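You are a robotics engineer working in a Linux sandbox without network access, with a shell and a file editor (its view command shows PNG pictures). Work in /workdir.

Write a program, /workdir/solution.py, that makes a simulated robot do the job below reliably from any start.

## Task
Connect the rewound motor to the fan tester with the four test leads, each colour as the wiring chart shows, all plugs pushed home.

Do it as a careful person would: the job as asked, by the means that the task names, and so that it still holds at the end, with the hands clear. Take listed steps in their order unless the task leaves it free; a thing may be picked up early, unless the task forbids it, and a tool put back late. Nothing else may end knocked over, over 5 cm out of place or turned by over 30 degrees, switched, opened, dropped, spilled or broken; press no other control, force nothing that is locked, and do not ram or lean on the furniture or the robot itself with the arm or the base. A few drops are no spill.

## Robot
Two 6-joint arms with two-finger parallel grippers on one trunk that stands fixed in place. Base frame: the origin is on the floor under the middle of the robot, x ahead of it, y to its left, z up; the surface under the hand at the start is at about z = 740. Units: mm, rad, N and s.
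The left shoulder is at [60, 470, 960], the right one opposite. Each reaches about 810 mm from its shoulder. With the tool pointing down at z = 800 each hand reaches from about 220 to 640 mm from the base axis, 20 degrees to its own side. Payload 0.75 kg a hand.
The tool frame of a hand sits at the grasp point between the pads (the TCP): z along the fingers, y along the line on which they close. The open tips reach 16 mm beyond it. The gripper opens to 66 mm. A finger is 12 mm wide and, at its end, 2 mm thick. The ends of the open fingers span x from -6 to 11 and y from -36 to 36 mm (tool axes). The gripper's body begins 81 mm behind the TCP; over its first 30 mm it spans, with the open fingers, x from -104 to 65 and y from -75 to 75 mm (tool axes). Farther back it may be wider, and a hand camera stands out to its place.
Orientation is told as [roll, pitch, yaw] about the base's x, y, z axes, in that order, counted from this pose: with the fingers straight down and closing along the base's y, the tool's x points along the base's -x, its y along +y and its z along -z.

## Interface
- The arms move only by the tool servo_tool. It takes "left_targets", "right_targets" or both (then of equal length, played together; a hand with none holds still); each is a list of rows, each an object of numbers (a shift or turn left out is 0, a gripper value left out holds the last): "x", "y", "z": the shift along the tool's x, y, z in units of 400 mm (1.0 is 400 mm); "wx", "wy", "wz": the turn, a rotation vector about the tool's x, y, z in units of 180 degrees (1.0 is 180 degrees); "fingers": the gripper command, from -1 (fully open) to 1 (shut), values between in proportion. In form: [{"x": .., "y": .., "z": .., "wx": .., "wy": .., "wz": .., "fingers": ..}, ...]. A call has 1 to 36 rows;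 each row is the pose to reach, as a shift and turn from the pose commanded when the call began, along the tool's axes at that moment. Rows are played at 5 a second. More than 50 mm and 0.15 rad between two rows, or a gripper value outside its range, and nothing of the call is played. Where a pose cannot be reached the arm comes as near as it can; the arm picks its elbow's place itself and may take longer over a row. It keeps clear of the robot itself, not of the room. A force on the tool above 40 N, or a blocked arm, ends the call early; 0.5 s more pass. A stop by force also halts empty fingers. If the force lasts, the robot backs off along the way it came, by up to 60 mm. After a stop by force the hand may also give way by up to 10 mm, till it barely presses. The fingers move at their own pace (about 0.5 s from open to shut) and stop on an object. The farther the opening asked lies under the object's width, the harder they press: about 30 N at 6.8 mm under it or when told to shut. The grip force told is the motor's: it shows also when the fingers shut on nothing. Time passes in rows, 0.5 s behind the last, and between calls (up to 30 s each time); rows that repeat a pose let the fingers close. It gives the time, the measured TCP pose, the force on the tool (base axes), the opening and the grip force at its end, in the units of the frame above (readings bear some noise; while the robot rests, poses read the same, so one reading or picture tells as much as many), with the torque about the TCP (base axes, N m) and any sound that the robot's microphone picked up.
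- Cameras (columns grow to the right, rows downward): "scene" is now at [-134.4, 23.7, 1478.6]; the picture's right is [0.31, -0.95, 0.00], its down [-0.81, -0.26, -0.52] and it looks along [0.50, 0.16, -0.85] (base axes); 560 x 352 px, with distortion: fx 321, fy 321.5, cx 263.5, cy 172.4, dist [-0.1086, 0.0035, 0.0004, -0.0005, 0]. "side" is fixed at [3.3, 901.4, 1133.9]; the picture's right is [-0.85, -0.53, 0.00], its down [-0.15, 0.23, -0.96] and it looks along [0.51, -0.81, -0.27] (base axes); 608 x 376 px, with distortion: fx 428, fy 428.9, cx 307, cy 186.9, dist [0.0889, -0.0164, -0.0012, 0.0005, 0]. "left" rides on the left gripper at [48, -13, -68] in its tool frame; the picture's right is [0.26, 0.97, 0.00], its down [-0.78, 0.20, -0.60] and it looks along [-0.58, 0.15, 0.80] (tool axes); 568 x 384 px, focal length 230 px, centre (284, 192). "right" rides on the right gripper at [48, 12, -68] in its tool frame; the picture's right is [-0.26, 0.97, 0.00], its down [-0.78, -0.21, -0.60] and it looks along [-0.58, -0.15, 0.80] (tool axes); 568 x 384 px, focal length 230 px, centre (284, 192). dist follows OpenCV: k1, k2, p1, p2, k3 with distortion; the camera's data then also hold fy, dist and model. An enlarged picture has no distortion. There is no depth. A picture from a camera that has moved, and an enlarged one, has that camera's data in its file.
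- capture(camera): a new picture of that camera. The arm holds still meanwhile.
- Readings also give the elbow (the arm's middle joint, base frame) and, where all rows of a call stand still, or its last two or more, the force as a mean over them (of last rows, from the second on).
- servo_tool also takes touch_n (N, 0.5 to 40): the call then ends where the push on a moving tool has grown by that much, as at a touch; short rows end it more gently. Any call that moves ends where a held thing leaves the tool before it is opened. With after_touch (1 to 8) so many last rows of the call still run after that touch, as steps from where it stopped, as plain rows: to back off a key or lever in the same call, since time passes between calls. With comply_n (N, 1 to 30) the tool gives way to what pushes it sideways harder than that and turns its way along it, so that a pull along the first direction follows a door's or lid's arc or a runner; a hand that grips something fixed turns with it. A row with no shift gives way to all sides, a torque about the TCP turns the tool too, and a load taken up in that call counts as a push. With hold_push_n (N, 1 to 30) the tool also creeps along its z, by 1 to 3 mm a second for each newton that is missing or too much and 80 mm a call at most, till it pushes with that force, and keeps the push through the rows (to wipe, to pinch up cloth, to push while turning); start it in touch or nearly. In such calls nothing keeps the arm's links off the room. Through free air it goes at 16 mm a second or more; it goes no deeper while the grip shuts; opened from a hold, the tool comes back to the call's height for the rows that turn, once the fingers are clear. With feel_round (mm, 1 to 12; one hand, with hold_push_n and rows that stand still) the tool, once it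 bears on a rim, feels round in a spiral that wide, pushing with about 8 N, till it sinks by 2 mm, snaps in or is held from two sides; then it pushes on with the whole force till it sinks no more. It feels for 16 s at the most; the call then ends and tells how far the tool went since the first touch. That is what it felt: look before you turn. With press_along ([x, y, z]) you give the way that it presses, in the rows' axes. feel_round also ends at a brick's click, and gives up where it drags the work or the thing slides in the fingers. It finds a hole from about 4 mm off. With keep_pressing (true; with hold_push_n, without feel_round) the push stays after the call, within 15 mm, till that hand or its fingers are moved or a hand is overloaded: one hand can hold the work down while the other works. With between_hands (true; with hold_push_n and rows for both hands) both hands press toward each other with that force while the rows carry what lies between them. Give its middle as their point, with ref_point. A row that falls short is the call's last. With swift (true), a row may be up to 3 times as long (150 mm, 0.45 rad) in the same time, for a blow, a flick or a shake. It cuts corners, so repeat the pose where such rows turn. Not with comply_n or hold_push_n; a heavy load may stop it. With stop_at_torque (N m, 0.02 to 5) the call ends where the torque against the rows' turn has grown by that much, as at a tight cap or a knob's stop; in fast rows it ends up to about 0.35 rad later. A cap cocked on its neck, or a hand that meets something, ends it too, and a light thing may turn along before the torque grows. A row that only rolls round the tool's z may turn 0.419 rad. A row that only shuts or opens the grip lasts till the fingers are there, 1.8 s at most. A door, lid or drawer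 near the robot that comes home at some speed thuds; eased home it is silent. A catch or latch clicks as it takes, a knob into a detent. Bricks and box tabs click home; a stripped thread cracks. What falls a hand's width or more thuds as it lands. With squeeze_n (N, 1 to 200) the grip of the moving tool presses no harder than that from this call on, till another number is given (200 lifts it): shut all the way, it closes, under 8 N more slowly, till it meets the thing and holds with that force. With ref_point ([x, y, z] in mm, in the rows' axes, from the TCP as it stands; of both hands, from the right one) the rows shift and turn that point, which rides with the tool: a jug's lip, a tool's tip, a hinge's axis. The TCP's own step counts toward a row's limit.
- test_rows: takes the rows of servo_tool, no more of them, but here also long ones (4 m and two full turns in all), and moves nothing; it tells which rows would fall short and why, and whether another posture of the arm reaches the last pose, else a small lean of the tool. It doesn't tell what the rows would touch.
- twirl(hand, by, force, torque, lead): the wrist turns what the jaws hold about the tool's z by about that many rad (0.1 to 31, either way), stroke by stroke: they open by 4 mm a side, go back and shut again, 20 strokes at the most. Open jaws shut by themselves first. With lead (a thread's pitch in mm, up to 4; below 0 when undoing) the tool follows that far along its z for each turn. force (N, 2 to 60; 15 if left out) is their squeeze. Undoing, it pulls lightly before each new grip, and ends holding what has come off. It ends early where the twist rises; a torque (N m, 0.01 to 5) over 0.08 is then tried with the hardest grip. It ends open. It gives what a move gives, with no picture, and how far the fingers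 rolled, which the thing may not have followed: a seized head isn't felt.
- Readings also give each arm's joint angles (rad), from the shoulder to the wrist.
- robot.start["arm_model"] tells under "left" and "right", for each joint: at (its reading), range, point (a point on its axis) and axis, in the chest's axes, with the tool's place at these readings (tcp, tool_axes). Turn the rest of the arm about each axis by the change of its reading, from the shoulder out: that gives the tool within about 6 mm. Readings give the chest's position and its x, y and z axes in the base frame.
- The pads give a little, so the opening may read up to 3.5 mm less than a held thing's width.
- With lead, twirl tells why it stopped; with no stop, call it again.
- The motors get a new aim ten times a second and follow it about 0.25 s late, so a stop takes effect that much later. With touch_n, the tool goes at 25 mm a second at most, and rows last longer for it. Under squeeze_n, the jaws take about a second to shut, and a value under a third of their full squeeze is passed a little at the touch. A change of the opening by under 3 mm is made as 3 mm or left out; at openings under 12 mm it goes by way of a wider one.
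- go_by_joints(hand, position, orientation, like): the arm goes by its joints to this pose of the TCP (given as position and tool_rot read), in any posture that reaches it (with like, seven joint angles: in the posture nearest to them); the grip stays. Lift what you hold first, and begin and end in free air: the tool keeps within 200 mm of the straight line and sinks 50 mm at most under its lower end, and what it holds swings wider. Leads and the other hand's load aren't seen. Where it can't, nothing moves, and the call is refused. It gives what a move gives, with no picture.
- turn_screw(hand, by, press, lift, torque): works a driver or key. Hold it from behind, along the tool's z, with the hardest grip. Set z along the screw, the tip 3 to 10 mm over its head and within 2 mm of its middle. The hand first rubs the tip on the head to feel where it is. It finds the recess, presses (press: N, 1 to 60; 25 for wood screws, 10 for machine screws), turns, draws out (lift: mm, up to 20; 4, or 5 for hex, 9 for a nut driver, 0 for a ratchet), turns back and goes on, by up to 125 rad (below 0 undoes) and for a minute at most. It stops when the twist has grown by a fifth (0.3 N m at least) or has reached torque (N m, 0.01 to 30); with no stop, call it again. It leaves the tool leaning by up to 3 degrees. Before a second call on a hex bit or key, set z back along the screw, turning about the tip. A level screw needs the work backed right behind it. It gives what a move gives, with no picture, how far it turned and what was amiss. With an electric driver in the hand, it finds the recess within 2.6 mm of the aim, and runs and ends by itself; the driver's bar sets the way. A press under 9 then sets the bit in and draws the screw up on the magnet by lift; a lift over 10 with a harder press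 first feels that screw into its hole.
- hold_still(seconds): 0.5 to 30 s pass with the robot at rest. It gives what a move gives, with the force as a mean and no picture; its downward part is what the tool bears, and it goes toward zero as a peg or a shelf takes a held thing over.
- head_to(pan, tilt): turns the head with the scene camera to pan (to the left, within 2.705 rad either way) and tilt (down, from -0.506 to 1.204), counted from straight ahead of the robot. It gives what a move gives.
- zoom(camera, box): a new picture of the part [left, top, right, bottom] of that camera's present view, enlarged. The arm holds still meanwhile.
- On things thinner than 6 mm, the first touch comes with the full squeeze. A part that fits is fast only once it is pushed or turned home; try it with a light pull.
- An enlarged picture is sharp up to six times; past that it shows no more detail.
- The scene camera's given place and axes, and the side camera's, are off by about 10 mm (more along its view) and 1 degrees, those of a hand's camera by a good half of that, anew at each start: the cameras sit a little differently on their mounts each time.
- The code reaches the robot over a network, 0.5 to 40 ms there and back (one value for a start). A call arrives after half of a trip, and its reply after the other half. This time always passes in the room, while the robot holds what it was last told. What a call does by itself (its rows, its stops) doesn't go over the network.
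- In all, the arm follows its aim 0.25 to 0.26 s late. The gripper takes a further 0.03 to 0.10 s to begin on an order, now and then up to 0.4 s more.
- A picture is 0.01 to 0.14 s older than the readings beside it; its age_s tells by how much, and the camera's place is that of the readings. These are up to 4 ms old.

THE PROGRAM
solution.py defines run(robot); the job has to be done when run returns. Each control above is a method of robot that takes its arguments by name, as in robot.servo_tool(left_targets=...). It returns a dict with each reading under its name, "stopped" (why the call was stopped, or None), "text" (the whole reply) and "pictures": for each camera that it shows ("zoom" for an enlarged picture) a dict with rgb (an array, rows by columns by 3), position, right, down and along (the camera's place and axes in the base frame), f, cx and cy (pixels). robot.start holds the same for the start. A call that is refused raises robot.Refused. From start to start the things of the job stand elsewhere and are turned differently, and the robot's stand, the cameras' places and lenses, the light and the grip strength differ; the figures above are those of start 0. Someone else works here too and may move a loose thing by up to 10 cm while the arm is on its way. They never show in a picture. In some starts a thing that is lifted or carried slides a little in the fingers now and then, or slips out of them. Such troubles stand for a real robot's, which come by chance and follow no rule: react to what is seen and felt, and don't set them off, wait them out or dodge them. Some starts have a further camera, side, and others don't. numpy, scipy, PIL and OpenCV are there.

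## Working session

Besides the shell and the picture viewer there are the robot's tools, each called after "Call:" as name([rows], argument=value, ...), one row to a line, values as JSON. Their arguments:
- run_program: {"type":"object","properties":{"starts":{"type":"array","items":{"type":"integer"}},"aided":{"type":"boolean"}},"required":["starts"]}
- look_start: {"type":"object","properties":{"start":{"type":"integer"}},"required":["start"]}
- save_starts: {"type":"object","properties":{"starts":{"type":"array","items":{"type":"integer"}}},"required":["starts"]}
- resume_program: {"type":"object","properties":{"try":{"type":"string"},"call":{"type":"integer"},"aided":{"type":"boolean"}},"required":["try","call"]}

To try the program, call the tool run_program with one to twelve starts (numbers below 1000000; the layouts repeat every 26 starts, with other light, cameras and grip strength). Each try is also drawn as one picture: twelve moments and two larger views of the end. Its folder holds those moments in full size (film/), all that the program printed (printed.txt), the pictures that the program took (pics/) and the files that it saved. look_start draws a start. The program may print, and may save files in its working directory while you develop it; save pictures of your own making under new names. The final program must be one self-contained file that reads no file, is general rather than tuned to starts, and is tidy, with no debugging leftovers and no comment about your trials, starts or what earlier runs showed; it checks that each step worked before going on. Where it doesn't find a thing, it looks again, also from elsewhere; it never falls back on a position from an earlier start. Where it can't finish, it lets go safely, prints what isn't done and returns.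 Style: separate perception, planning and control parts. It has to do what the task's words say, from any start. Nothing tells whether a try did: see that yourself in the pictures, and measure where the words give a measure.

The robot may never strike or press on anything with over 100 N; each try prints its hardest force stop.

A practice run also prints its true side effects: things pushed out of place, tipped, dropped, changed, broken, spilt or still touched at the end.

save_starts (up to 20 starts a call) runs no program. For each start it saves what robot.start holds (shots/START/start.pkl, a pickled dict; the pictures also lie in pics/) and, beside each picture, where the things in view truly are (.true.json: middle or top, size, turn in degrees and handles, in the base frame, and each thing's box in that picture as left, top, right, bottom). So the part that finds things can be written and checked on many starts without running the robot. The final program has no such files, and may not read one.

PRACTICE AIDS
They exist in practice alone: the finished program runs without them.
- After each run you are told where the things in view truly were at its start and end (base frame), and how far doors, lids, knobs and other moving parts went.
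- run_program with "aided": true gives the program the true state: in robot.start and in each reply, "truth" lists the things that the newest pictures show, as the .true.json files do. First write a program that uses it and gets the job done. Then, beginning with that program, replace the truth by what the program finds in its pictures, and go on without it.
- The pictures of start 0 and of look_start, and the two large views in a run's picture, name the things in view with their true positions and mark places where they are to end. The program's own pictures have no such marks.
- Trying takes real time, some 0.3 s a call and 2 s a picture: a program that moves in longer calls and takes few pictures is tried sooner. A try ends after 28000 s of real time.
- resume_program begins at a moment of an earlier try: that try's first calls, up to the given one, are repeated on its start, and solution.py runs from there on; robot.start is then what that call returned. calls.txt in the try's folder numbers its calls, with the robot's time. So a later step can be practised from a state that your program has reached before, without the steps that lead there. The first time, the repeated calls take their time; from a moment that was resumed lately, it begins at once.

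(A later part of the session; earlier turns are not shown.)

```bash
cd /workdir/dev; cat src/i_plan.py
```

```text
# =================================================================================================
# Planning: grasps, approaches and routes
# =================================================================================================

TILTS = np.array([20, 25, 30, 15, 35]) * DEG
ROLLS = np.arange(-40, 41, 5) * DEG
SKEWS = np.array([0, -15, 15, -30, 30]) * DEG
SOCKET_OPENING = 24.0
LAYOVER_COST = 25.0
CORD_HANDLE = 36.0


@dataclass
class Box:
    """An obstacle, by its lowest and highest corner in a pose's frame."""
    pose: Pose
    low: tuple
    high: tuple

    @property
    def corners(self):
        return self.pose @ grid(*zip(self.low, self.high))

    def distance(self, points):
        """How near the points come; below 0 if one is inside."""
        local = self.pose.inverse @ points
        beyond = np.maximum(self.low - local, local - self.high)
        return (np.linalg.norm(np.maximum(beyond, 0), axis=-1) + np.minimum(beyond.max(-1), 0)).min()


ROBOT_DECK = Box(Pose(), (-400, -700, 0), (172, 700, 833))


def obstacles(panels, but=None):
    """The robot's deck, the instruments and the plugs in them, but for one given as (instrument, socket)."""
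    boxes, foot = [ROBOT_DECK], BENCH_Z - SOCKET_Z
    for panel in panels:
        boxes += [Box(panel.pose, (near, -half, foot), (far, half, foot + top))
                  for near, far, half, top in INSTRUMENT_BLOCKS[panel.name]]
        boxes += [Box(panel.pose, (-42, SOCKET_Y[k] - 7, -7), (0, SOCKET_Y[k] + 7, 7))
                  for k in panel.plugs if (panel.name, k) != but]
    return boxes


def block(low, high):
    """Points that fill a box, about 14 mm apart."""
    return grid(*[np.linspace(a, b, int((b - a) / 14) + 2) for a, b in zip(low, high)])


def hand_points(side):
    """Points that fill the fingers, and the rest of a hand with its cameras, in the tool frame."""
    fingers = [finger_corners(sign, SOCKET_OPENING, back) for sign in (1, -1) for back in range(15, 100, 14)]
    camera = Pose((48, -13 if side == "left" else 13, -68), turn("y", -37 * DEG))
    body = [block((-36, -76, -112), (36, 76, -81)), block((-104, -24, -140), (65, 24, -94)),
            block((-32, -32, -225), (32, 32, -112)), camera @ block((-22, -26, -28), (22, 26, 2))]
    return np.concatenate(fingers), np.concatenate(body)


HAND_POINTS = {side: hand_points(side) for side in SIDES}


def clearance(side, tool, boxes):
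    """How far the hand and forearm keep from the boxes and from what lies on the bench.

    The fingers, which the camera guides, count as farther off than they are.
    """
    elbow, wrist, _ = arm_frames(side, joint_angles(side, tool))
    forearm = np.linspace(wrist.position, elbow.position, 12)
    fingers, body = (tool @ points for points in HAND_POINTS[side])
    return min(body[:, 2].min() - BENCH_Z - 6,
               *(min(box.distance(fingers) + 6, box.distance(body), box.distance(forearm) - 35) for box in boxes))


def strain(side, tool):
    """0 for a pose well within the arm's joint ranges, rising to infinity at their ends."""
    waist, lean, elbow, forearm_roll, bend, wrist_roll = joint_angles(side, tool)
    room = np.array([elbow - 0.33, 1.39 - lean, 2.8 - elbow, bend - 0.15, 2.15 - bend,
                     2.4 - abs(forearm_roll), 2.98 - abs(wrist_roll), 1.9 - abs(waist)])
    return np.inf if room.min() < 0 else (ramp(room, 0.3, 0) ** 2).sum() * 3


def risk(side, tools, boxes):
    """The cost of working at these tool poses: infinite if one can't be reached or collides."""
    cost = max(strain(side, tool) for tool in tools)
    if cost == np.inf:
        return cost
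    gap = min(clearance(side, tool, boxes) for tool in tools)
    return np.inf if gap < 5 else cost + 8 * ramp(gap, 26, 5) ** 2


def cheapest(options):
    """Of the (cost, choice) pairs the one with the least cost; (infinity, None) if there is none."""
    return min(options, key=lambda option: option[0], default=(np.inf, None))


@dataclass
class Grasp:
    """How a hand takes a lying plug: leaning back over the cable (tilt), aside (roll), and askew.

    The fingertips come down this far back from the body's middle. A grasp that is towing serves
    only to draw the plug out of a tight place.
    """
    side: str
    tilt: float
    roll: float = 0.0
    skew: float = 0.0
    back: float = 0.0
    towing: bool = False

    @property
    def opening(self):
        return 23.0 + 16 * abs(np.sin(self.skew)) + 10 * abs(np.sin(self.roll))

    def tool(self, plug, above=0.0):
        """The tool's pose with the open fingers astride the plug, or this far above that."""
        tips = (-1.0 - self.back, 0, above - 3.0 + self.opening / 2 * abs(np.sin(self.roll)))
        lean = turn("zxy", self.skew, self.roll, -self.tilt) @ TOOL_DOWN
        return plug @ Pose(tips, lean) @ Pose((0, 0, -FINGER_END))

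    def standoff(self, plug):
        """The tool's pose for a first look at the plug."""
        return self.tool(plug, 15.0) @ Pose((0, 0, -110))

    @property
    def held(self):
        """The plug's pose in the tool frame once the fingers have closed and squared it up."""
        return replace(self, roll=0.0, skew=np.pi * round(self.skew / np.pi)).tool(Pose()).inverse


def lookout(side, face, socket, roll):
    """The pose of a held plug from which the hand's camera sees past it to the row of sockets."""
    return facing(face, socket, roll, 40.0, 95.0).shifted(face.axes[:, 1] * (22 if side == "left" else -22))


def towed(plug):
    """Where a plug is towed to: back along its cord, and toward the robot."""
    place = plug @ Pose((-30, 0, 0))
    return place.shifted((-min(100, place.position[0] - 290), 0, 0))


def pinch_tool(plug, above, ahead=0.0):
    """The tool's pose with one fingertip behind a standing plug and the other behind the socket's block.

    The hand comes from the upper left, where a corner of the plug's body stands out beside its sleeve.
    """
    middle = Pose(((BLOCK_THICKNESS + 4) / 2 + ahead, 0, 0), turn("xz", -45 * DEG, -90 * DEG) @ TOOL_DOWN)
    return plug @ middle @ Pose((0, 0, -FINGER_END - 3.5 - above))


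def plan_insertion(side, held, face, socket, boxes):
    """The best roll about the pin for bringing a plug so held into a socket: (cost, roll).

    The farther the line of the push passes from the shoulder, the less hard the arm can push.
    """
    lever = abs((face.inverse @ SHOULDERS[side])[1] - SOCKET_Y[socket])
    options = []
    for roll in sorted(ROLLS, key=abs):
        cost = (roll / (30 * DEG)) ** 2 + (max(lever - 400, 0) / 55) ** 2
        if cost < cheapest(options)[0]:
            plugs = [facing(face, socket, roll, gap) for gap in (-PIN_LENGTH - 2, 15)]
            plugs.append(lookout(side, face, socket, roll))
            options.append((cost + risk(side, [plug @ held.inverse for plug in plugs], boxes), roll))
    return cheapest(options)


def plan_grasp(plain, plug, boxes):
    """The best way to take a lying plug by rolling and skewing a plain grasp: (cost, grasp)."""
    options = []
    for cost, roll, skew in sorted(((roll / (20 * DEG)) ** 2 + (skew / (14 * DEG)) ** 2, roll, skew)
                                   for roll, skew in grid(ROLLS, SKEWS)):
        if cost < cheapest(options)[0]:
            grasp = replace(plain, roll=roll, skew=plain.skew + skew)
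            tools = [grasp.tool(plug), grasp.tool(plug, 30), grasp.tool(plug, 60), grasp.standoff(plug)]
            tools += [grasp.tool(towed(plug))] * grasp.towing
            options.append((cost + risk(grasp.side, tools, boxes), grasp))
    return cheapest(options)


def plan_connection(plug, face, socket, boxes, failed=()):
    """The best grasp with which a lying plug can be brought into a socket: (cost, grasp).

    A grasp from which the plug has to be laid down again on its way costs LAYOVER_COST more.
    """
    options = []
    for tilt, side in itertools.product(TILTS, SIDES):
        cost = ((tilt - TILTS[0]) / (8 * DEG)) ** 2 + 4 * sum((g.side, g.tilt) == (side, tilt) for g in failed)
        cost += min(plan_insertion(side, Grasp(side, tilt).held, face, socket, boxes)[0], LAYOVER_COST)
        if cost < cheapest(options)[0]:
            grasp_cost, grasp = plan_grasp(Grasp(side, tilt), plug, boxes)
            options.append((cost + grasp_cost, grasp))
    return cheapest(options)


def plan_tow(plug, boxes, failed=()):
    """The best grasp, of the body or the cord and from either end, for towing a plug: (cost, grasp)."""
    options = []
    for back, tilt, skew, side in itertools.product((CORD_HANDLE, 0), np.array([15, 35, 0]) * DEG, (0, np.pi), SIDES):
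        cost = (back == 0) + 4 * sum((g.side, g.tilt, g.back) == (side, tilt, back) for g in failed)
        if cost < cheapest(options)[0]:
            grasp_cost, grasp = plan_grasp(Grasp(side, tilt, 0.0, skew, back, True), plug, boxes)
            options.append((cost + grasp_cost, grasp))
    return cheapest(options)


def plan_regrasp(face, socket, boxes, failed=()):
    """The best grasp of a plug that stands in a socket, with the hand's roll about it: (cost, grasp)."""
    options = []
    for tilt, side in itertools.product(TILTS, SIDES):
        cost, roll = plan_insertion(side, Grasp(side, tilt).held, face, socket, boxes)
        cost += ((tilt - TILTS[0]) / (8 * DEG)) ** 2 + 3 * sum(g.side == side for g in failed)
        options.append((cost, Grasp(side, tilt, roll)))
    return cheapest(options)


def plan_layover(side, held, face, socket, boxes, clutter):
    """A place to lay a held plug, from where it can go to its socket; None if there is none.

    clutter(plug) tells from 0 to 1 how much already lies about a place.
    """
    near = facing(face, socket, 0.0, 110.0).position
    places = [level_pose(x, y, PLUG_Z, heading * DEG)
              for x, y, heading in grid(np.arange(270, 460, 25), np.arange(-250, 451, 25), (0, -45, 45, -90, 90))]
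    places.sort(key=lambda plug: np.linalg.norm(plug.position - near) + 40 * abs(plug.heading) + 900 * clutter(plug))
    for plug in places:
        tools = [plug.shifted((0, 0, above)) @ held.inverse for above in (0, 50)]
        if risk(side, tools, boxes) < 2 and plan_connection(plug, face, socket, boxes)[0] < 10:
            return plug
    return None


def joint_path(side, poses):
    """Tool poses at short steps while the joints go evenly from each of these poses to the next."""
    path = []
    for first, second in itertools.pairwise(joint_angles(side, pose) for pose in poses):
        count = int(np.abs(second - first) @ (16, 14, 10, 7, 8, 6)) + 1
        path += [arm_frames(side, joints)[2] for joints in np.linspace(first, second, count + 1)[1:]]
    return path


def plan_route(side, start, goal, boxes):
    """Tool poses that lead to a goal round the boxes, by the least detour up and toward the robot."""
    wanted = min(45.0, *(clearance(side, pose, boxes) - 2 for pose in (start, goal)))
    floor = min(start.position[2], goal.position[2], BENCH_Z + 100) - 5
    detours = grid((0, 60, 130), (0, 60, 130), (0, 60, 120))
    routes = []
    for rise, descent, back in sorted(detours, key=lambda detour: detour @ (1, 1, 1.2)):
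        vias = [start.shifted((0, 0, rise)), goal.shifted((0, 0, descent))]
        if back:
            middle = joint_path(side, vias)
            vias.insert(1, middle[len(middle) // 2].shifted((-back, 0, 0)))
        if all(strain(side, via) < np.inf or via.position.tolist() == end.position.tolist()
               for via, end in zip(vias, (start, start, goal) if back else (start, goal))):
            path = joint_path(side, [start, *vias, goal])
            lack = max(max(wanted - clearance(side, pose, boxes), floor - pose.position[2]) for pose in path)
            routes.append((lack, path))
            if lack <= 0:
                break
    return cheapest(routes)[1]
```

```bash
cd /workdir/dev; cat src/m_arm.py src/p_skills.py
```

```text
# =================================================================================================
# Control: cameras and arms
# =================================================================================================

class Setback(Exception):
    """A step did not work out."""


class Listener:
    """Passes calls on to the robot, and counts the snaps of plugs that its microphone hears."""

    def __init__(self, robot):
        self.robot, self.start, self.snaps = robot, robot.start, 0

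    def __getattr__(self, control):
        def call(**arguments):
            try:
                reply = getattr(self.robot, control)(**arguments)
            except self.robot.Refused as refusal:
                raise Setback(f"{control} was refused: {refusal}") from refusal
            self.snaps += any(line.startswith("heard") and "snap" in line for line in reply["text"].splitlines())
            trace(control, reply)  #DBG
            return reply
        return call


def cube(centre, half):
    return centre + grid(*[(-half, half)] * 3)


def zoom_on(robot, name, present, points):
    """An enlarged picture of the part of a camera's present view that holds the points."""
    pixels = np.clip(present.project(points), 0, present.size)
    low, high = pixels.min(0), pixels.max(0)
    extent = present.size * np.clip(((high - low) / present.size).max(), 1 / 6, 1.0)
    corner = np.clip((low + high - extent) / 2, 0, present.size - extent)
    return robot.zoom(camera=name, box=[int(v) for v in np.r_[corner, corner + extent]])["pictures"]["zoom"]


class Head:
    """The head with the scene camera."""

    def __init__(self, robot):
        self.robot, self.angles, self.present = robot, None, None

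    def aim(self, pan, tilt):
        if self.angles != (pan, tilt):
            self.robot.head_to(pan=pan, tilt=tilt)
            self.angles, self.present = (pan, tilt), View(self.robot.capture(camera="scene")["pictures"]["scene"])

    def look(self, points):
        """A view enlarged about the points."""
        return View(zoom_on(self.robot, "scene", self.present, points))


class Arm:
    """One arm with its gripper and camera. Every move is counted from the measured pose.

    The hand is truly turned a few degrees from its reading; twist holds that turn as last seen.
    """

    def __init__(self, robot, side):
        self.robot, self.side, self.twist = robot, side, Pose()
        self.read(robot.start)
        self.lens = robot.start["pictures"][side]
        self.mount = self.stated_mount = self.reading.inverse @ View(self.lens).camera

    @property
    def pose(self):
        return self.reading @ self.twist

    def read(self, reply):
        axes = Rotation.from_euler("xyz", reply[f"{self.side}_tool_rot"]).as_matrix() @ TOOL_DOWN
        self.reading = Pose(reply[f"{self.side}_position"], axes)
        self.opening = reply[f"{self.side}_grip_width"]
        self.force = np.array(reply[f"{self.side}_contact_force"], float)

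    def calibrate(self):
        """Find where the hand's camera truly sits, from the open fingers. Tells if that worked."""
        picture = self.robot.capture(camera=self.side)["pictures"][self.side]
        mount, share = calibrate_hand_camera(picture, View(picture).camera @ self.stated_mount.inverse, self.opening)
        log("calibrate", self.side, share)  #DBG
        if share > 0.8:
            self.mount = mount
        return share > 0.8

    def true_up(self, seen, axes):
        """Correct the twist so that a thing seen at this pose gets its known axes; returns its pose."""
        relative = self.pose.inverse @ seen
        self.twist = Pose(axes=self.reading.axes.T @ axes @ relative.axes.T)
        return self.pose @ relative

    def look(self, points=None):
        """A view from the hand's camera: all of it, or enlarged about the points."""
        if points is None:
            picture = self.robot.capture(camera=self.side)["pictures"][self.side]
        else:
            picture = zoom_on(self.robot, self.side, View(self.lens, self.pose @ self.mount), points)
        self.reading = View(picture).camera @ self.stated_mount.inverse
        return View(picture, self.pose @ self.mount, self.pose, self.opening)

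    def play(self, poses, opening=None, stride=40.0, **options):
        """Pass through the poses in rows no longer than the stride. Returns why it stopped, or None."""
        poses = [pose @ self.twist.inverse for pose in poses]
        while poses:
            rows, last = [], self.reading
            while poses and len(rows) < 36:
                step = last.step_to(poses[0])
                parts = np.ceil(max(np.linalg.norm(step[:3]) / stride, np.linalg.norm(step[3:]) / 0.13))
                last = last.stepped(step / parts) if parts > 1 else poses.pop(0)
                row = self.reading.step_to(last) / np.repeat((400, np.pi), 3)
                rows.append(dict(zip(("x", "y", "z", "wx", "wy", "wz"), row.tolist())))
                if opening is not None:
                    rows[-1]["fingers"] = float(np.clip(1 - opening / 33, -1, 1))
            reply = self.robot.servo_tool(**{f"{self.side}_targets": rows}, **options)
            self.read(reply)
            if reply["stopped"] or (poses and np.linalg.norm(self.reading.step_to(last)[:3]) > 60):
                return reply["stopped"] or "the arm fell short"
        return None

    def go(self, *poses, **options):
        """Pass through the poses in free air."""
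        stopped = self.play(poses, **options)
        if stopped:
            raise Setback(f"the {self.side} arm was stopped: {stopped}")

    def settle(self, goal, tolerance, tries=3):
        """Go to a near pose, and nudge the soft joints on till the readings agree with it."""
        for _ in range(tries):
            step = self.pose.step_to(goal)
            if np.linalg.norm(step[:3]) < tolerance and np.linalg.norm(step[3:]) < 0.02:
                break
            self.go(goal, stride=15.0)

    def grip(self, opening):
        return self.play([self.pose] * 4, opening)

    def edge_to(self, goal, onward):
        """Go to a near pose so that every joint comes in from the side that a move onward needs.

        The joints' friction then holds them all back alike each time, and they go on without slack.
        """
        joints = joint_angles(self.side, goal @ self.twist.inverse)
        lead = wrapped(joint_angles(self.side, goal.shifted(4 * onward) @ self.twist.inverse) - joints)
        run_up = lead + np.where(lead < 0, -1, 1) * JOINT_SLACK
        self.go(*[arm_frames(self.side, joints - part * run_up)[2] @ self.twist for part in (1, 1, 0.5, 0.15, 0)])


class Push:
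    """A push along a line from the hand's present pose.

    The joints are soft, so their aims are set ahead by as much as the wanted force bends them.
    """

    def __init__(self, arm, direction, point):
        self.arm, self.direction, self.start = arm, direction, arm.reading
        self.point = arm.reading.inverse @ point
        self.aim = joint_angles(arm.side, arm.reading)

    @property
    def travel(self):
        return (self.arm.reading @ self.point - self.start @ self.point) @ self.direction

    def apply(self, force, travel, swing=(0, 0, 0)):
        """Push with this force from so far along the line, turned by a rotation vector about the point.

        Returns why the arm was stopped, or None.
        """
        arm, pivot = self.arm, Pose(self.start @ self.point)
        place = (pivot.stepped(np.r_[travel * self.direction, swing]) @ pivot.inverse) @ self.start
        wrench = force * np.r_[self.direction, np.cross(arm.reading.axes @ self.point, self.direction)]
        aim = joint_angles(arm.side, place) + jacobian(arm.side, arm.reading).T @ wrench / JOINT_STIFFNESS
        turns, self.aim = wrapped(aim - self.aim), aim
        return arm.play([arm_frames(arm.side, joint_angles(arm.side, arm.reading) + turns)[2] @ arm.twist])

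# =================================================================================================
# Control: taking a plug and putting it into a socket
# =================================================================================================

def holds_plug(arm):
    return BODY_WIDTH - 4 < arm.opening < BODY_WIDTH + 1.5


def sight_plug(arm, colour, expected):
    """The plug near its expected pose, as the hand's camera sees it."""
    view = arm.look(cube(expected.position, 70))
    found = find_plugs(view, colour, expected.position[:2], (85, 85))
    log("sight", [(s, p.position - expected.position, wrapped(p.heading - expected.heading) / DEG) for s, p in found])  #DBG
    for _, plug in found:
        askew = wrapped(2 * (plug.heading - expected.heading)) / 2
        if np.linalg.norm(plug.position - expected.position) < 70 and abs(askew) < 25 * DEG:
            guess = level_pose(*plug.position, expected.heading + askew)
            plug = refit_plug(arm, colour, guess, first=True)
            if plug is not guess:
                return plug
    raise Setback(f"the {colour} plug is not where it was seen")


def refit_plug(arm, colour, plug, first=False):
    """The lying plug's pose from a close look; the given pose if the look tells nothing."""
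    view = arm.look(cube(plug.position, 24 if first else 20))
    spread = (10, 10, 8, 0.05, 0.05, 0.2) if first else (4, 4, 3, 0.05, 0.05, 0.05)
    fit = fit_lying_plug(view, colour, plug, spread)
    log("refit", fit.pose.position, Rotation.from_matrix(fit.pose.axes).as_euler("ZXY") / DEG, fit.share, fit.count)  #DBG
    dbg(view, "plug", plugpts(view, fit.pose))  #DBG
    if fit.share < 0.45 or fit.count < 30:
        return plug
    if first and lies_reversed(view, colour, fit.pose):
        raise Setback(f"the {colour} plug lies the other way round")
    return level_pose(*fit.pose.position, fit.pose.heading)


def take_plug(arm, colour, grasp, expected):
    """From the grasp's standoff, pick the plug up. Returns about its pose in the tool frame.

    Where the fingers land on something, such as another lead, they try a little farther along.
    """
    plug = sight_plug(arm, colour, expected)
    arm.settle(grasp.tool(plug, 55), 4.0, 2)
    plug = refit_plug(arm, colour, plug, first=True)
    for shift, touch in ((0, 4), (7, 6), (-6, 6), (0, 10)):
        trial = replace(grasp, back=grasp.back + shift)
        arm.settle(trial.tool(plug, 26), 2.0)
        plug = refit_plug(arm, colour, plug)
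        arm.settle(trial.tool(plug, 13), 1.5)
        arm.play([trial.tool(plug, -8)], stride=4.0, touch_n=touch)
        plug = refit_plug(arm, colour, plug)
        along, aside, above = (arm.pose @ (0, 0, FINGER_END) - trial.tool(plug) @ (0, 0, FINGER_END)) @ plug.axes
        log("astride", along, aside, above, arm.force)  #DBG
        if abs(along) < 4.5 and abs(aside) < 4.5 and above < 4:
            break
        arm.go(arm.pose.shifted((0, 0, 26)), stride=10.0)
    else:
        raise Setback(f"the fingers did not get astride the {colour} plug")
    sink = 1.0 + (grasp.opening - BODY_WIDTH) / 2 * abs(np.sin(grasp.roll))
    arm.play([arm.pose.shifted((0, 0, -sink * part)) for part in (0.5, 1, 1, 1)], 0.0)
    log("width", arm.opening, arm.force)  #DBG
    if not (arm.opening > 1.0 if grasp.towing else holds_plug(arm)):
        arm.grip(grasp.opening)
        raise Setback(f"the fingers did not close on the {colour} plug alone")
    arm.go(arm.pose.shifted((0, 0, 25)), arm.pose.shifted((0, 0, 70) - 25 * plug.axes[:, 0]), stride=15.0)
    return trial.held @ Pose((-along, 0, -above))


def put_down(arm, place, held):
    """Lower a held plug from above a place on the bench, and let go of it."""
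    arm.settle(place.shifted((0, 0, 25)) @ held.inverse, 3.0)
    arm.play([place.shifted((0, 0, -20)) @ held.inverse], stride=4.0, touch_n=4)
    arm.grip(SOCKET_OPENING)


def refit_held(arm, colour, held):
    """The held plug's pose in the tool frame from a close look, and that view."""
    view = arm.look(cube(arm.pose @ held @ (8, 0, 0), 16))
    fit = fit_held_plug(view, colour, held)
    log("held", fmt(held.step_to(fit.pose)), "abs", fmt(Grasp("left", 20 * DEG).held.step_to(fit.pose)), fit.share, fit.count)  #DBG
    dbg(view, "held", plugpts(view, arm.pose @ fit.pose))  #DBG
    if not holds_plug(arm) or fit.count < 20 or fit.share < 0.5:
        raise Setback(f"the {colour} plug does not sit well in the fingers")
    return fit.pose, view


def refit_standing(arm, colour, plug):
    """The pose of a plug in its socket from a close look. It keeps the axes given."""
    view = arm.look(cube(plug.position, 26))
    fit = fit_lying_plug(view, colour, plug, (10, 10, 10, 0.4, 0.05, 0.05))
    log("standing fit", fit.pose.position, Rotation.from_matrix(fit.pose.axes).as_euler("ZYX") / DEG, fit.share, fit.count)  #DBG
    dbg(view, "plug", plugpts(view, fit.pose))  #DBG
    if fit.share < 0.45:
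        raise Setback(f"the {colour} plug is not seen in its socket")
    return Pose(fit.pose.position, plug.axes)


def pinch_home(arm, colour, plug):
    """From above a plug that stands proud, pinch it and the socket's block together. Tells if it snapped.

    One finger goes down well behind the block, and then the other close behind the plug.
    """
    snaps = arm.robot.snaps
    view = arm.look(cube(plug.position, 55))
    _, plug = align_plug(view, colour_mask(view, colour), plug, 45, 0)
    for stations in (((70, 9),), ((45, 9), (19, 9)), ((19, -1),), ((0, -1),)):
        plug = refit_standing(arm, colour, plug)
        for above, ahead in stations:
            arm.settle(pinch_tool(plug, above, ahead), 1.5, 2)
            log("  at", fmt(pinch_tool(plug, above, ahead).step_to(arm.pose)), arm.force)  #DBG
    arm.look(cube(plug.position, 40))  #DBG
    arm.grip(0.0)
    log("PINCH", arm.opening, arm.robot.snaps - snaps, arm.force)  #DBG
    arm.look(cube(plug.position, 40))  #DBG
    arm.grip(WIDE_OPEN)
    arm.go(pinch_tool(plug, 19, 2), pinch_tool(plug, 35, 8), pinch_tool(plug, 80, 8), stride=15.0)
    return arm.robot.snaps > snaps


class Insertion:
    """Brings a held plug from the lookout into its socket.

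    face is the panel's pose as this hand sees it, which is some millimetres from the head's.
    """

    def __init__(self, arm, colour, held, panel, socket, roll):
        self.arm, self.colour, self.held = arm, colour, held
        self.panel, self.socket, self.roll = panel, socket, roll
        self.face, self.bias, self.snaps = panel.pose, np.array(SIGHT_BIAS), arm.robot.snaps

    @property
    def snapped(self):
        return self.arm.robot.snaps > self.snaps

    @property
    def inward(self):
        return self.face.axes[:, 0]

    @property
    def tip(self):
        """The pin's tip from the middle of the hole's mouth, in the panel's axes."""
        seen = self.face.inverse @ self.arm.pose @ self.held @ (PIN_TIP, 0, 0)
        return seen + self.bias - (0, SOCKET_Y[self.socket], 0)

    def tool_at(self, gap):
        return facing(self.face @ Pose(-self.bias), self.socket, self.roll, gap) @ self.held.inverse

    def start_push(self):
        """A push into the panel at the pin's tip or, once that is inside, at the hole's mouth."""
        return Push(self.arm, self.inward, self.arm.pose @ self.held @ (PIN_TIP - max(self.tip[0], 0), 0, 0))

    def insert(self):
        """Put the held plug into the socket, push it home and let go."""
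        self.sight_panel()
        self.arm.settle(self.tool_at(15), 4.0, 2)
        self.measure()
        for _ in range(8):
            if self.line_up():
                push = self.start_push()
                if self.enter(push):
                    self.panel.plugs[self.socket] = self.colour
                    self.panel.proud.add(self.socket)
                    return self.seat(push)
                self.back_off(push)
        raise Setback(f"the {self.colour} plug's pin did not find its hole")

    def reseat(self):
        """With open fingers, take hold of the plug that stands proud in the socket, push it home and let go."""
        self.sight_panel()
        plug = facing(self.face, self.socket, self.roll, -PROUD_DEPTH)
        for above in (45, 18):
            self.arm.settle(plug.shifted((0, 0, above)) @ self.held.inverse, 2.0)
            plug = refit_standing(self.arm, self.colour, plug)
        self.arm.settle(plug @ self.held.inverse, 1.0, 2)
        self.arm.grip(0.0)
        self.measure()
        self.seat(self.start_push())

    def seat(self, push):
        """Press till the plug snaps home or that seems of no use, and let go."""
        self.press(push, rocking=False)
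        for _ in range(0 if (self.panel.name, self.socket) == FREE_SOCKET else 2):
            if not self.snapped:
                self.measure()
                self.press(self.start_push(), rocking=True)
        self.arm.grip(SOCKET_OPENING)
        if self.snapped:
            self.panel.proud.discard(self.socket)

    def sight_panel(self):
        view = self.arm.look(self.face @ grid((0,), (-125, 125), (-40, 55)))
        hide_plug(view, self.arm.pose @ self.held)
        likeness, face = match_face(view, self.panel, self.face, (100, 36))
        hide_standing_plugs(view, face, self.panel.plugs)
        fit = fit_sockets([view], face, (20, 20, 20, 0.1, 0.1, 0.1), (3, 2, 1, 1), self.face)
        dbg(view, "high", ringpts(fit.pose))  #DBG
        log("lookout", likeness, fmt(self.face.step_to(fit.pose)), fit.share, fit.count)  #DBG
        if likeness > 0.5 and fit.share > 0.4:
            face = fit.pose
        elif likeness < 0.7:
            raise Setback(f"the {self.panel.name}'s sockets are not where they were seen")
        self.face = self.arm.true_up(face, self.face.axes)
        log("twist", fmt(Pose().step_to(self.arm.twist)))  #DBG

    def measure(self):
        """Look at the plug and the sockets anew."""
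        wide = self.arm.look(self.face @ grid((0,), (-85, 85), (-15, 15)))
        self.held, close = refit_held(self.arm, self.colour, self.held)
        for view in (wide, close):
            hide_plug(view, self.arm.pose @ self.held)
            hide_standing_plugs(view, self.face, self.panel.plugs.keys() - {self.socket})
        fit = best_fit(fit_sockets([close, wide], self.face @ Pose(shift), (4, 4, 4, 0.015, 0.015, 0.015), (6, 4, 2, 1, 1))
                       for shift in ((0, 0, 0), (7, 0, 0), (0, 7, 0), (0, -7, 0), (-7, 0, 0), (14, 0, 0)))
        dbg(close, "near", ringpts(fit.pose) + plugpts(close, self.arm.pose @ self.held)); dbg(wide, "wide", ringpts(fit.pose))  #DBG
        log("measure", fmt(self.face.step_to(fit.pose)), fit.share, fit.count)  #DBG
        if fit.share < 0.35:
            raise Setback(f"the {self.panel.name}'s sockets are out of sight")
        self.face = fit.pose
        log("  tip", self.tip)  #DBG

    def line_up(self):
        """Bring the pin just before the hole. Tells if it is seen there."""
        for _ in range(4):
            self.arm.edge_to(self.tool_at(5), self.inward)
            log("  edge", self.tip, self.tool_at(5).step_to(self.arm.pose)[3:] / DEG)  #DBG
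            if np.linalg.norm(self.tip[1:]) < 0.6:
                break
        self.measure()
        return np.linalg.norm(self.tip[1:]) < 1.0

    def enter(self, push):
        """Ease the pin in, with little force if it misses. Tells if it went in."""
        gap = -self.tip[0]
        for depth in (-1.0, 1.5, 3.5, 5.5, 7.0):
            stopped = push.apply(0.6 * max(depth, 0), gap + depth)
            log("  enter", depth, self.tip, self.arm.force @ self.face.axes)  #DBG
            if stopped or (depth > 2 and self.tip[0] < depth - 2.8):
                break
        log("entered?", self.tip, self.arm.force @ self.face.axes)  #DBG
        return self.tip[0] > 3.0

    def back_off(self, push):
        """Draw back from a miss. A pin that stands on the face shows how deep the camera misjudges it."""
        try:
            self.measure()
            if abs(self.tip[0]) < 3:
                sight = (self.arm.pose @ self.held @ (PIN_TIP, 0, 0) - self.arm.pose @ self.arm.mount.position) @ self.face.axes
                self.bias -= 0.5 * sight * (self.tip[0] - 0.5) / sight[0]
            log("MISSED, bias", self.bias, self.tip)  #DBG
        finally:
            push.apply(0, push.travel)
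            self.arm.edge_to(self.tool_at(8), -self.inward)
        self.measure()

    def press(self, push, rocking):
        """Push harder by steps, and let the arm go slack again.

        The push is level, as a side load jams the pin, and ends if the instrument begins to slide.
        """
        home = push.travel + PIN_LENGTH - self.tip[0]
        for step, force in enumerate(np.arange(5, 29, 1.5)):
            swing = (0, 0, (-1) ** step * 1.5 * DEG * (rocking and force > 9))
            stopped = push.apply(force, min(push.travel, home), swing)
            log("  press", force, self.tip, self.arm.force @ self.face.axes)  #DBG
            if stopped or self.snapped or push.travel > home + 2.5:
                break
        log("PUSH", self.panel.name, self.socket, self.arm.side, "snap", int(self.snapped), "F", force, "lever", abs((self.face.inverse @ SHOULDERS[self.arm.side])[1] - SOCKET_Y[self.socket]), "tip", self.tip)  #DBG
        if not stopped:
            push.apply(0, push.travel - 1)
        log("  slack", self.tip, self.arm.force @ self.face.axes)  #DBG
```

```bash
cd /workdir/dev; cat src/t_job.py; cat dbg.py
```

```text
# =================================================================================================
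# The job
# =================================================================================================

HEAD_AIMS = ((0.08, 0.8), (0.45, 0.75), (-0.3, 0.75))
PARKING = {side: Pose((320, 540 * sign, 1000), TOOL_DOWN) for side, sign in zip(SIDES, (1, -1))}
HAND_STATIONS = (("left", 230, 420), ("left", 230, 200), ("left", 330, 60),
                 ("right", 230, -330), ("right", 230, -120), ("right", 330, -200))
BENCH_MIDDLE, BENCH_EXTENT = (420, 90), (250, 560)
LEAD_REACH = 450.0
MOST_SETBACKS = 16
MOST_SETBACKS = 9  #DBG


@dataclass
class Task:
    """A loose plug and the socket that it belongs in."""
    colour: str
    plug: Pose
    panel: Panel
    socket: int
    grasp: Grasp = None


class Job:
    """What is known of the bench, and the steps that connect the leads."""

    def __init__(self, robot):
        robot = Listener(robot)
        self.head = Head(robot)
        self.arms = {side: Arm(robot, side) for side in SIDES}
        self.panels, self.sockets = {}, {}
        self.bench_views, self.failed, self.reseats = [], [], {}

    @property
    def boxes(self):
        return obstacles(self.panels.values())

    def open_panels(self, colour):
        return [panel for panel in self.panels.values() if colour not in panel.plugs.values()]

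    def missing(self):
        """The connections that are still to be made, as (colour, instrument)."""
        made = [(colour, panel.name) for panel in self.panels.values()
                for socket, colour in panel.plugs.items() if socket not in panel.proud]
        return [pair for pair in itertools.product(COLOURS, INSTRUMENT_BLOCKS) if pair not in made]

    def run(self):
        """Work on till everything is connected or there were too many setbacks."""
        setbacks = 0
        while self.missing() and setbacks < MOST_SETBACKS:
            for step in (self.work, self.withdraw, self.inspect):
                try:
                    step()
                except Setback as setback:
                    print(f"Setback: {setback}.")
                    setbacks += 1

    def work(self):
        """Do the next thing. A plug that stands proud goes first, unless it has withstood three tries."""
        if not self.sockets:
            self.get_ready()
            self.find_panels()
            self.read_chart()
        for panel in self.panels.values():
            self.track_panel(panel)
        loose = any(self.open_panels(colour) for colour in COLOURS)
        for panel in self.panels.values():
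            for socket in panel.proud:
                if len(self.reseats.setdefault((panel.name, socket), [])) < 3 or not loose:
                    return self.reseat(panel, socket)
        task = self.choose()
        return self.tow(task) if task.grasp.towing else self.connect(task)

    # ---- moving about

    def travel(self, arm, goal, **options):
        arm.go(*plan_route(arm.side, arm.pose, goal, self.boxes), **options)

    def park(self, arm):
        if np.linalg.norm(arm.pose.position - PARKING[arm.side].position) > 40:
            self.travel(arm, PARKING[arm.side])

    def take_turn(self, side):
        """The arm on this side, with the other one parked."""
        for other in self.arms.values():
            if other.side != side:
                self.park(other)
        return self.arms[side]

    def withdraw(self):
        """Draw both hands back from whatever they are at, and park them."""
        for arm in self.arms.values():
            if arm.pose.position[2] < BENCH_Z + 90:
                arm.play([arm.pose @ Pose((0, 0, -70))], stride=15.0)
            for _ in range(3):
                try:
                    self.park(arm)
                    break
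                except Setback:
                    arm.play([arm.pose.shifted((-30, 0, 60))], stride=15.0)

    def get_ready(self):
        """Calibrate each hand's camera over the bare bench, and clear the head's view."""
        for arm, sign in zip(self.arms.values(), (1, -1)):
            for x, y in ((360, 400), (300, 300), (380, 500)):
                self.travel(arm, Pose((x, y * sign, 950), TOOL_DOWN), opening=WIDE_OPEN)
                if arm.calibrate():
                    break
            self.park(arm)

    # ---- looking

    def cameras(self):
        """Cameras to search with, one after another; each is brought into place first."""
        self.head.aim(*HEAD_AIMS[0])
        yield self.head
        for side, x, y in HAND_STATIONS:
            self.travel(self.take_turn(side), Pose((x, y, 950), TOOL_DOWN), opening=WIDE_OPEN)
            yield self.arms[side]
        self.park(self.arms[side])
        for aim in HEAD_AIMS[1:]:
            self.head.aim(*aim)
            yield self.head

    def find_panels(self):
        for camera in self.cameras():
            for y in (80, 280, -120):
                view = camera.look(grid((380, 660), (y - 190, y + 190), (SOCKET_Z,)))
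                for score, face in find_socket_rows(view, (520, y), (190, 230)):
                    if all(np.linalg.norm(face.position - p.pose.position) > 100 for p in self.panels.values()):
                        close = camera.look(face @ grid((0,), (-120, 120), (-30, 45)))
                        for _, face in find_socket_rows(close, face.position[:2], (40, 130)):
                            panel = describe_panel(close, fit_upright(close, face))
                            self.panels.setdefault(panel.name, panel)
                            log("panel", panel.name, score, panel.pose.position, panel.pose.heading / DEG)  #DBG
                if len(self.panels) == 2:
                    return
        raise Setback("the motor's and the tester's sockets were not both found")

    def read_chart(self):
        middle = np.mean([panel.pose.position for panel in self.panels.values()], 0) + (260, 0, 150)
        for camera in self.cameras():
            bars = find_chart_bars(camera.look(middle + grid((0,), (-450, 450), (-180, 220))), middle)
            if bars:
                view = camera.look(np.concatenate([cube(end, 115) * (0, 1, 1) + (middle[0], 0, 0)
                                                   for bar in bars.values() for end in bar]))
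                bars = find_chart_bars(view, middle)
            if bars:
                sockets = {name: match_words(chart_words(view, bars, end), self.panels[name].words)
                           for end, name in enumerate(("motor", "tester"))}
                log("chart", sockets)  #DBG
                if all(sockets.values()):
                    self.sockets = sockets
                    return
        raise Setback("the wiring chart could not be read")

    def track_panel(self, panel):
        """Look with the head whether an instrument has moved. Tells if it was seen."""
        self.head.aim(*HEAD_AIMS[0])
        view = self.head.look(panel.pose @ grid((0,), (-200, 200), (-125, 140)))
        likeness, face = match_face(view, panel, panel.pose, (115, 125))
        log("track", panel.name, likeness, fmt(panel.pose.step_to(stood_on_bench(view, face))))  #DBG
        if likeness > 0.6:
            face = stood_on_bench(view, face)
            hide_standing_plugs(view, face, panel.plugs)
            moved = panel.pose.step_to(face)
            if np.linalg.norm(moved[:3]) > 4 or abs(moved[5]) > 2 * DEG:
                panel.pose = fit_upright(view, face)
        return likeness > 0.6

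    def survey_bench(self, camera):
        """Look over the bench anew, with the instruments and the plugs in them left out."""
        tiles = [grid((190, 620), (y - 270, y + 270), (PLUG_Z,)) for y in (320, -130)]
        self.bench_views = [camera.look(tile) for tile in (tiles if camera is self.head else [None])]
        for view, box in itertools.product(self.bench_views, self.boxes[1:]):
            view.hide(np.maximum(box.corners, (-np.inf, -np.inf, BENCH_Z + 22)), 0)

    def loose_plugs(self, colour):
        found = [plug for view in self.bench_views for plug in find_plugs(view, colour, BENCH_MIDDLE, BENCH_EXTENT)]
        log("lying", colour, [(s, p.position[:2], p.heading / DEG) for s, p in best_apart(found, 0.8)])  #DBG
        return [plug for _, plug in best_apart(found, 1.03 if colour == "black" else 0.9)
                if len(self.failed_grasps(colour, plug)) < 5]

    def check_plugs(self, panel, sockets):
        """Forget those of the sockets' plugs that are not seen standing there, so that they are done again."""
        view = self.head.look(panel.pose @ grid((-120, 0), (-130, 130), (-50, 40)))
        for socket in list(sockets):
            if not shows_plug(view, panel.pose, socket, panel.plugs[socket]):
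                del panel.plugs[socket]
                panel.proud.discard(socket)

    def inspect(self):
        """Look at the plugs that stand proud, or at all of them once all seems done."""
        done = not self.missing()
        for panel in self.panels.values():
            if done or panel.proud:
                self.track_panel(panel)
                self.check_plugs(panel, panel.plugs if done else panel.proud)

    # ---- choosing

    def failed_grasps(self, colour, plug):
        """The grasps that came to nothing with a plug of this colour at this place."""
        return [task.grasp for task in self.failed
                if task.colour == colour and np.linalg.norm(task.plug.position - plug.position) < 20]

    def lead_tasks(self, colour):
        """The loose plugs of a lead with their sockets, each with a rank; the least goes first.

        Leads near the instruments go first, before other leads come to hang over their plugs.
        """
        panels = self.open_panels(colour)
        plugs = self.loose_plugs(colour)[:len(panels)]

        def way(plug, panel):
            return np.linalg.norm(facing(panel.pose, self.sockets[panel.name][colour], 0, 15).position - plug.position)

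        order = min(itertools.permutations(panels), key=lambda order: sum(map(way, plugs, order)))
        gaps = [box.distance(plug.position) for plug in plugs for box in self.boxes[1:]]
        nearness = 50 + min(gaps, default=0) if len(panels) == 2 else 0
        return [(nearness + 0.01 * way(plug, panel) + max(max(way(other, panel) for other in plugs) - LEAD_REACH, 0)
                 + 300 * max(len(self.failed_grasps(colour, plug)) - 2, 0),
                 Task(colour, plug, panel, self.sockets[panel.name][colour])) for plug, panel in zip(plugs, order)]

    def choose(self):
        """The next task, with its grasp. A plug that can't be taken where it lies is to be towed."""
        for camera in self.cameras():
            self.survey_bench(camera)
            ranked = [entry for colour in COLOURS if self.open_panels(colour) for entry in self.lead_tasks(colour)]
            for _, task in sorted(ranked, key=lambda entry: entry[0]):
                failed = self.failed_grasps(task.colour, task.plug)
                plans = [plan_connection(task.plug, task.panel.pose, task.socket, self.boxes, failed)]
                if plans[0][0] == np.inf or len(failed) in (2, 4):
                    plans.insert(0, plan_tow(task.plug, self.boxes, failed))
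                for cost, task.grasp in plans:
                    log("CHOICE", task.colour, task.panel.name, cost, task.grasp and (task.grasp.side, task.grasp.tilt / DEG, task.grasp.roll / DEG, task.grasp.skew / DEG, task.grasp.back, task.grasp.towing), "call", CALLS[0])  #DBG
                    if cost < np.inf:
                        return task
        raise Setback("no loose plug was found within reach")

    # ---- connecting

    def connect(self, task):
        """Take the plug and push it home. If it doesn't get into its socket, it is laid on the bench."""
        arm, held = self.take_turn(task.grasp.side), task.grasp.held
        try:
            self.travel(arm, task.grasp.standoff(task.plug), opening=task.grasp.opening)
            held = take_plug(arm, task.colour, task.grasp, task.plug)
            held, _ = refit_held(arm, task.colour, held)
            if (held.inverse @ (0, 0, FINGER_END))[2] > BODY_WIDTH / 2 - 3.5:
                raise Setback(f"the {task.colour} plug is held by too little of it")
            self.track_panel(task.panel)
            cost, roll = plan_insertion(arm.side, held, task.panel.pose, task.socket, self.boxes)
            log("insertion", cost, roll / DEG)  #DBG
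            if cost >= LAYOVER_COST:
                raise Setback(f"the {task.colour} plug has to be taken anew to reach its socket")
            self.travel(arm, lookout(arm.side, task.panel.pose, task.socket, roll) @ held.inverse, stride=25.0)
            Insertion(arm, task.colour, held, task.panel, task.socket, roll).insert()
        except Setback as setback:
            log("TROUBLE", setback, "call", CALLS[0])  #DBG
            self.failed.append(task)
            if task.socket not in task.panel.plugs and 1.5 < arm.opening < BODY_WIDTH + 6:
                self.lay_aside(arm, task, held)
            raise
        finally:
            if arm.opening < SOCKET_OPENING - 3:
                arm.grip(SOCKET_OPENING)

    def reseat(self, panel, socket):
        """Push home a plug that stands proud: by a pinch where there is room, else by taking it anew."""
        colour, tried = panel.plugs[socket], self.reseats[panel.name, socket]
        log("RESEAT", colour, panel.name, "call", CALLS[0])  #DBG
        cost, grasp = plan_regrasp(panel.pose, socket, obstacles(self.panels.values(), (panel.name, socket)), tried)
        tried.append(grasp)
        if (panel.name, socket) == FREE_SOCKET:
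            arm, plug = self.take_turn("left"), facing(panel.pose, socket, 0.0, -PROUD_DEPTH)
            self.travel(arm, pinch_tool(plug, 95), opening=WIDE_OPEN)
            if pinch_home(arm, colour, plug):
                panel.proud.discard(socket)
        elif cost < np.inf:
            arm = self.take_turn(grasp.side)
            self.travel(arm, lookout(arm.side, panel.pose, socket, grasp.roll) @ grasp.held.inverse, opening=SOCKET_OPENING)
            try:
                Insertion(arm, colour, grasp.held, panel, socket, grasp.roll).reseat()
            finally:
                arm.grip(SOCKET_OPENING)
        if socket in panel.proud:
            raise Setback(f"the {colour} plug still stands proud of the {panel.name}")

    def tow(self, task):
        """Draw a plug out to where it can be taken."""
        arm = self.take_turn(task.grasp.side)
        self.failed.append(task)
        self.travel(arm, task.grasp.standoff(task.plug), opening=task.grasp.opening)
        try:
            take_plug(arm, task.colour, task.grasp, task.plug)
            arm.play(plan_route(arm.side, arm.pose, task.grasp.tool(towed(task.plug), 40), self.boxes), touch_n=15)
            arm.play([arm.pose.shifted((0, 0, BENCH_Z - arm.pose.position[2]))], stride=4.0, touch_n=4)
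        finally:
            arm.grip(SOCKET_OPENING)

    def lay_aside(self, arm, task, held):
        """Lay a held plug on a free part of the bench, or else where it was."""
        woods = [(view, colour_mask(view, "wood")) for view in self.bench_views]
        patch = grid(np.arange(-20, 21, 5), np.arange(-20, 21, 4), (-4,))

        def clutter(plug):
            return 1 - max(view.warp(wood, plug @ patch).mean() for view, wood in woods)

        place = plan_layover(arm.side, held, task.panel.pose, task.socket, self.boxes, clutter) or task.plug
        log("lay aside", place.position, place.heading / DEG)  #DBG
        self.travel(arm, place.shifted((0, 0, 50)) @ held.inverse, stride=25.0)
        put_down(arm, place, held)


def run(robot):
    job = Job(robot)
    job.run()
    for colour, name in job.missing():
        print(f"Not done: the {colour} lead is not plugged into the {name}.")
    if not job.missing():
        print("All eight plugs are home, as the wiring chart shows.")

np.set_printoptions(precision=1,suppress=True,linewidth=250)
LOG=[]
def _f(x):
    if isinstance(x,(float,np.floating)): return f"{x:.2f}"
    if isinstance(x,(list,tuple)): return "("+" ".join(_f(y) for y in x)+")"
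    return str(x)
def log(*a):
    with open('log.txt','a') as f: f.write(" ".join(_f(x) for x in a)+"\n")
def fmt(s): return f"{s[:3]}{s[3:]/DEG}"
N=[0]
def dbg(view,name,clouds):
    im=view.rgb.astype(np.uint8).copy()
    for pts in clouds:
        for p in np.clip(view.project(pts),-999,9999): cv2.circle(im,(int(round(p[0]*16)),int(round(p[1]*16))),8,(0,255,0),-1,shift=4)
    N[0]+=1; cv2.imwrite(f"d{N[0]:03d}_{name}.jpg",im[:,:,::-1],[cv2.IMWRITE_JPEG_QUALITY,92]); log(f"      d{N[0]:03d}_{name}") if name in('plug','near','high') else None
def plugpts(view,pose): return [pose@convex_outline(view,pose,c,2.0)[0] for c in (PLUG_BODY,PLUG_PIN,PLUG_SLEEVE)]
def ringpts(pose): return [pose@(circle(r,n)+(0,y,0)) for y in SOCKET_Y for r,n in ((RING_RADIUS,24),(HOLE_RADIUS,8))]
_print=print
def print(*a): _print(*a); log("PRINT",*a)
CALLS=[0]
def trace(control,reply):
    CALLS[0]+=1
    for line in reply["text"].splitlines():
        if line.startswith("heard"): log("  ",line,"call",CALLS[0])
    if reply.get("stopped") and "as much as was asked" not in reply["stopped"]: log("   stopped:",reply["stopped"][:110],"call",CALLS[0])
    if control=="capture" or control=="zoom": TRUTH[0]=reply.get("truth")
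TRUTH=[None]
def truth_of(*names):
    t=TRUTH[0]
    if not t: return ""
    t=t['things'] if isinstance(t,dict) else t
    return [(x['name'][:6],np.array(x['centre']),x.get('yaw')) for x in t if any(n in x['name'] for n in names)]
```

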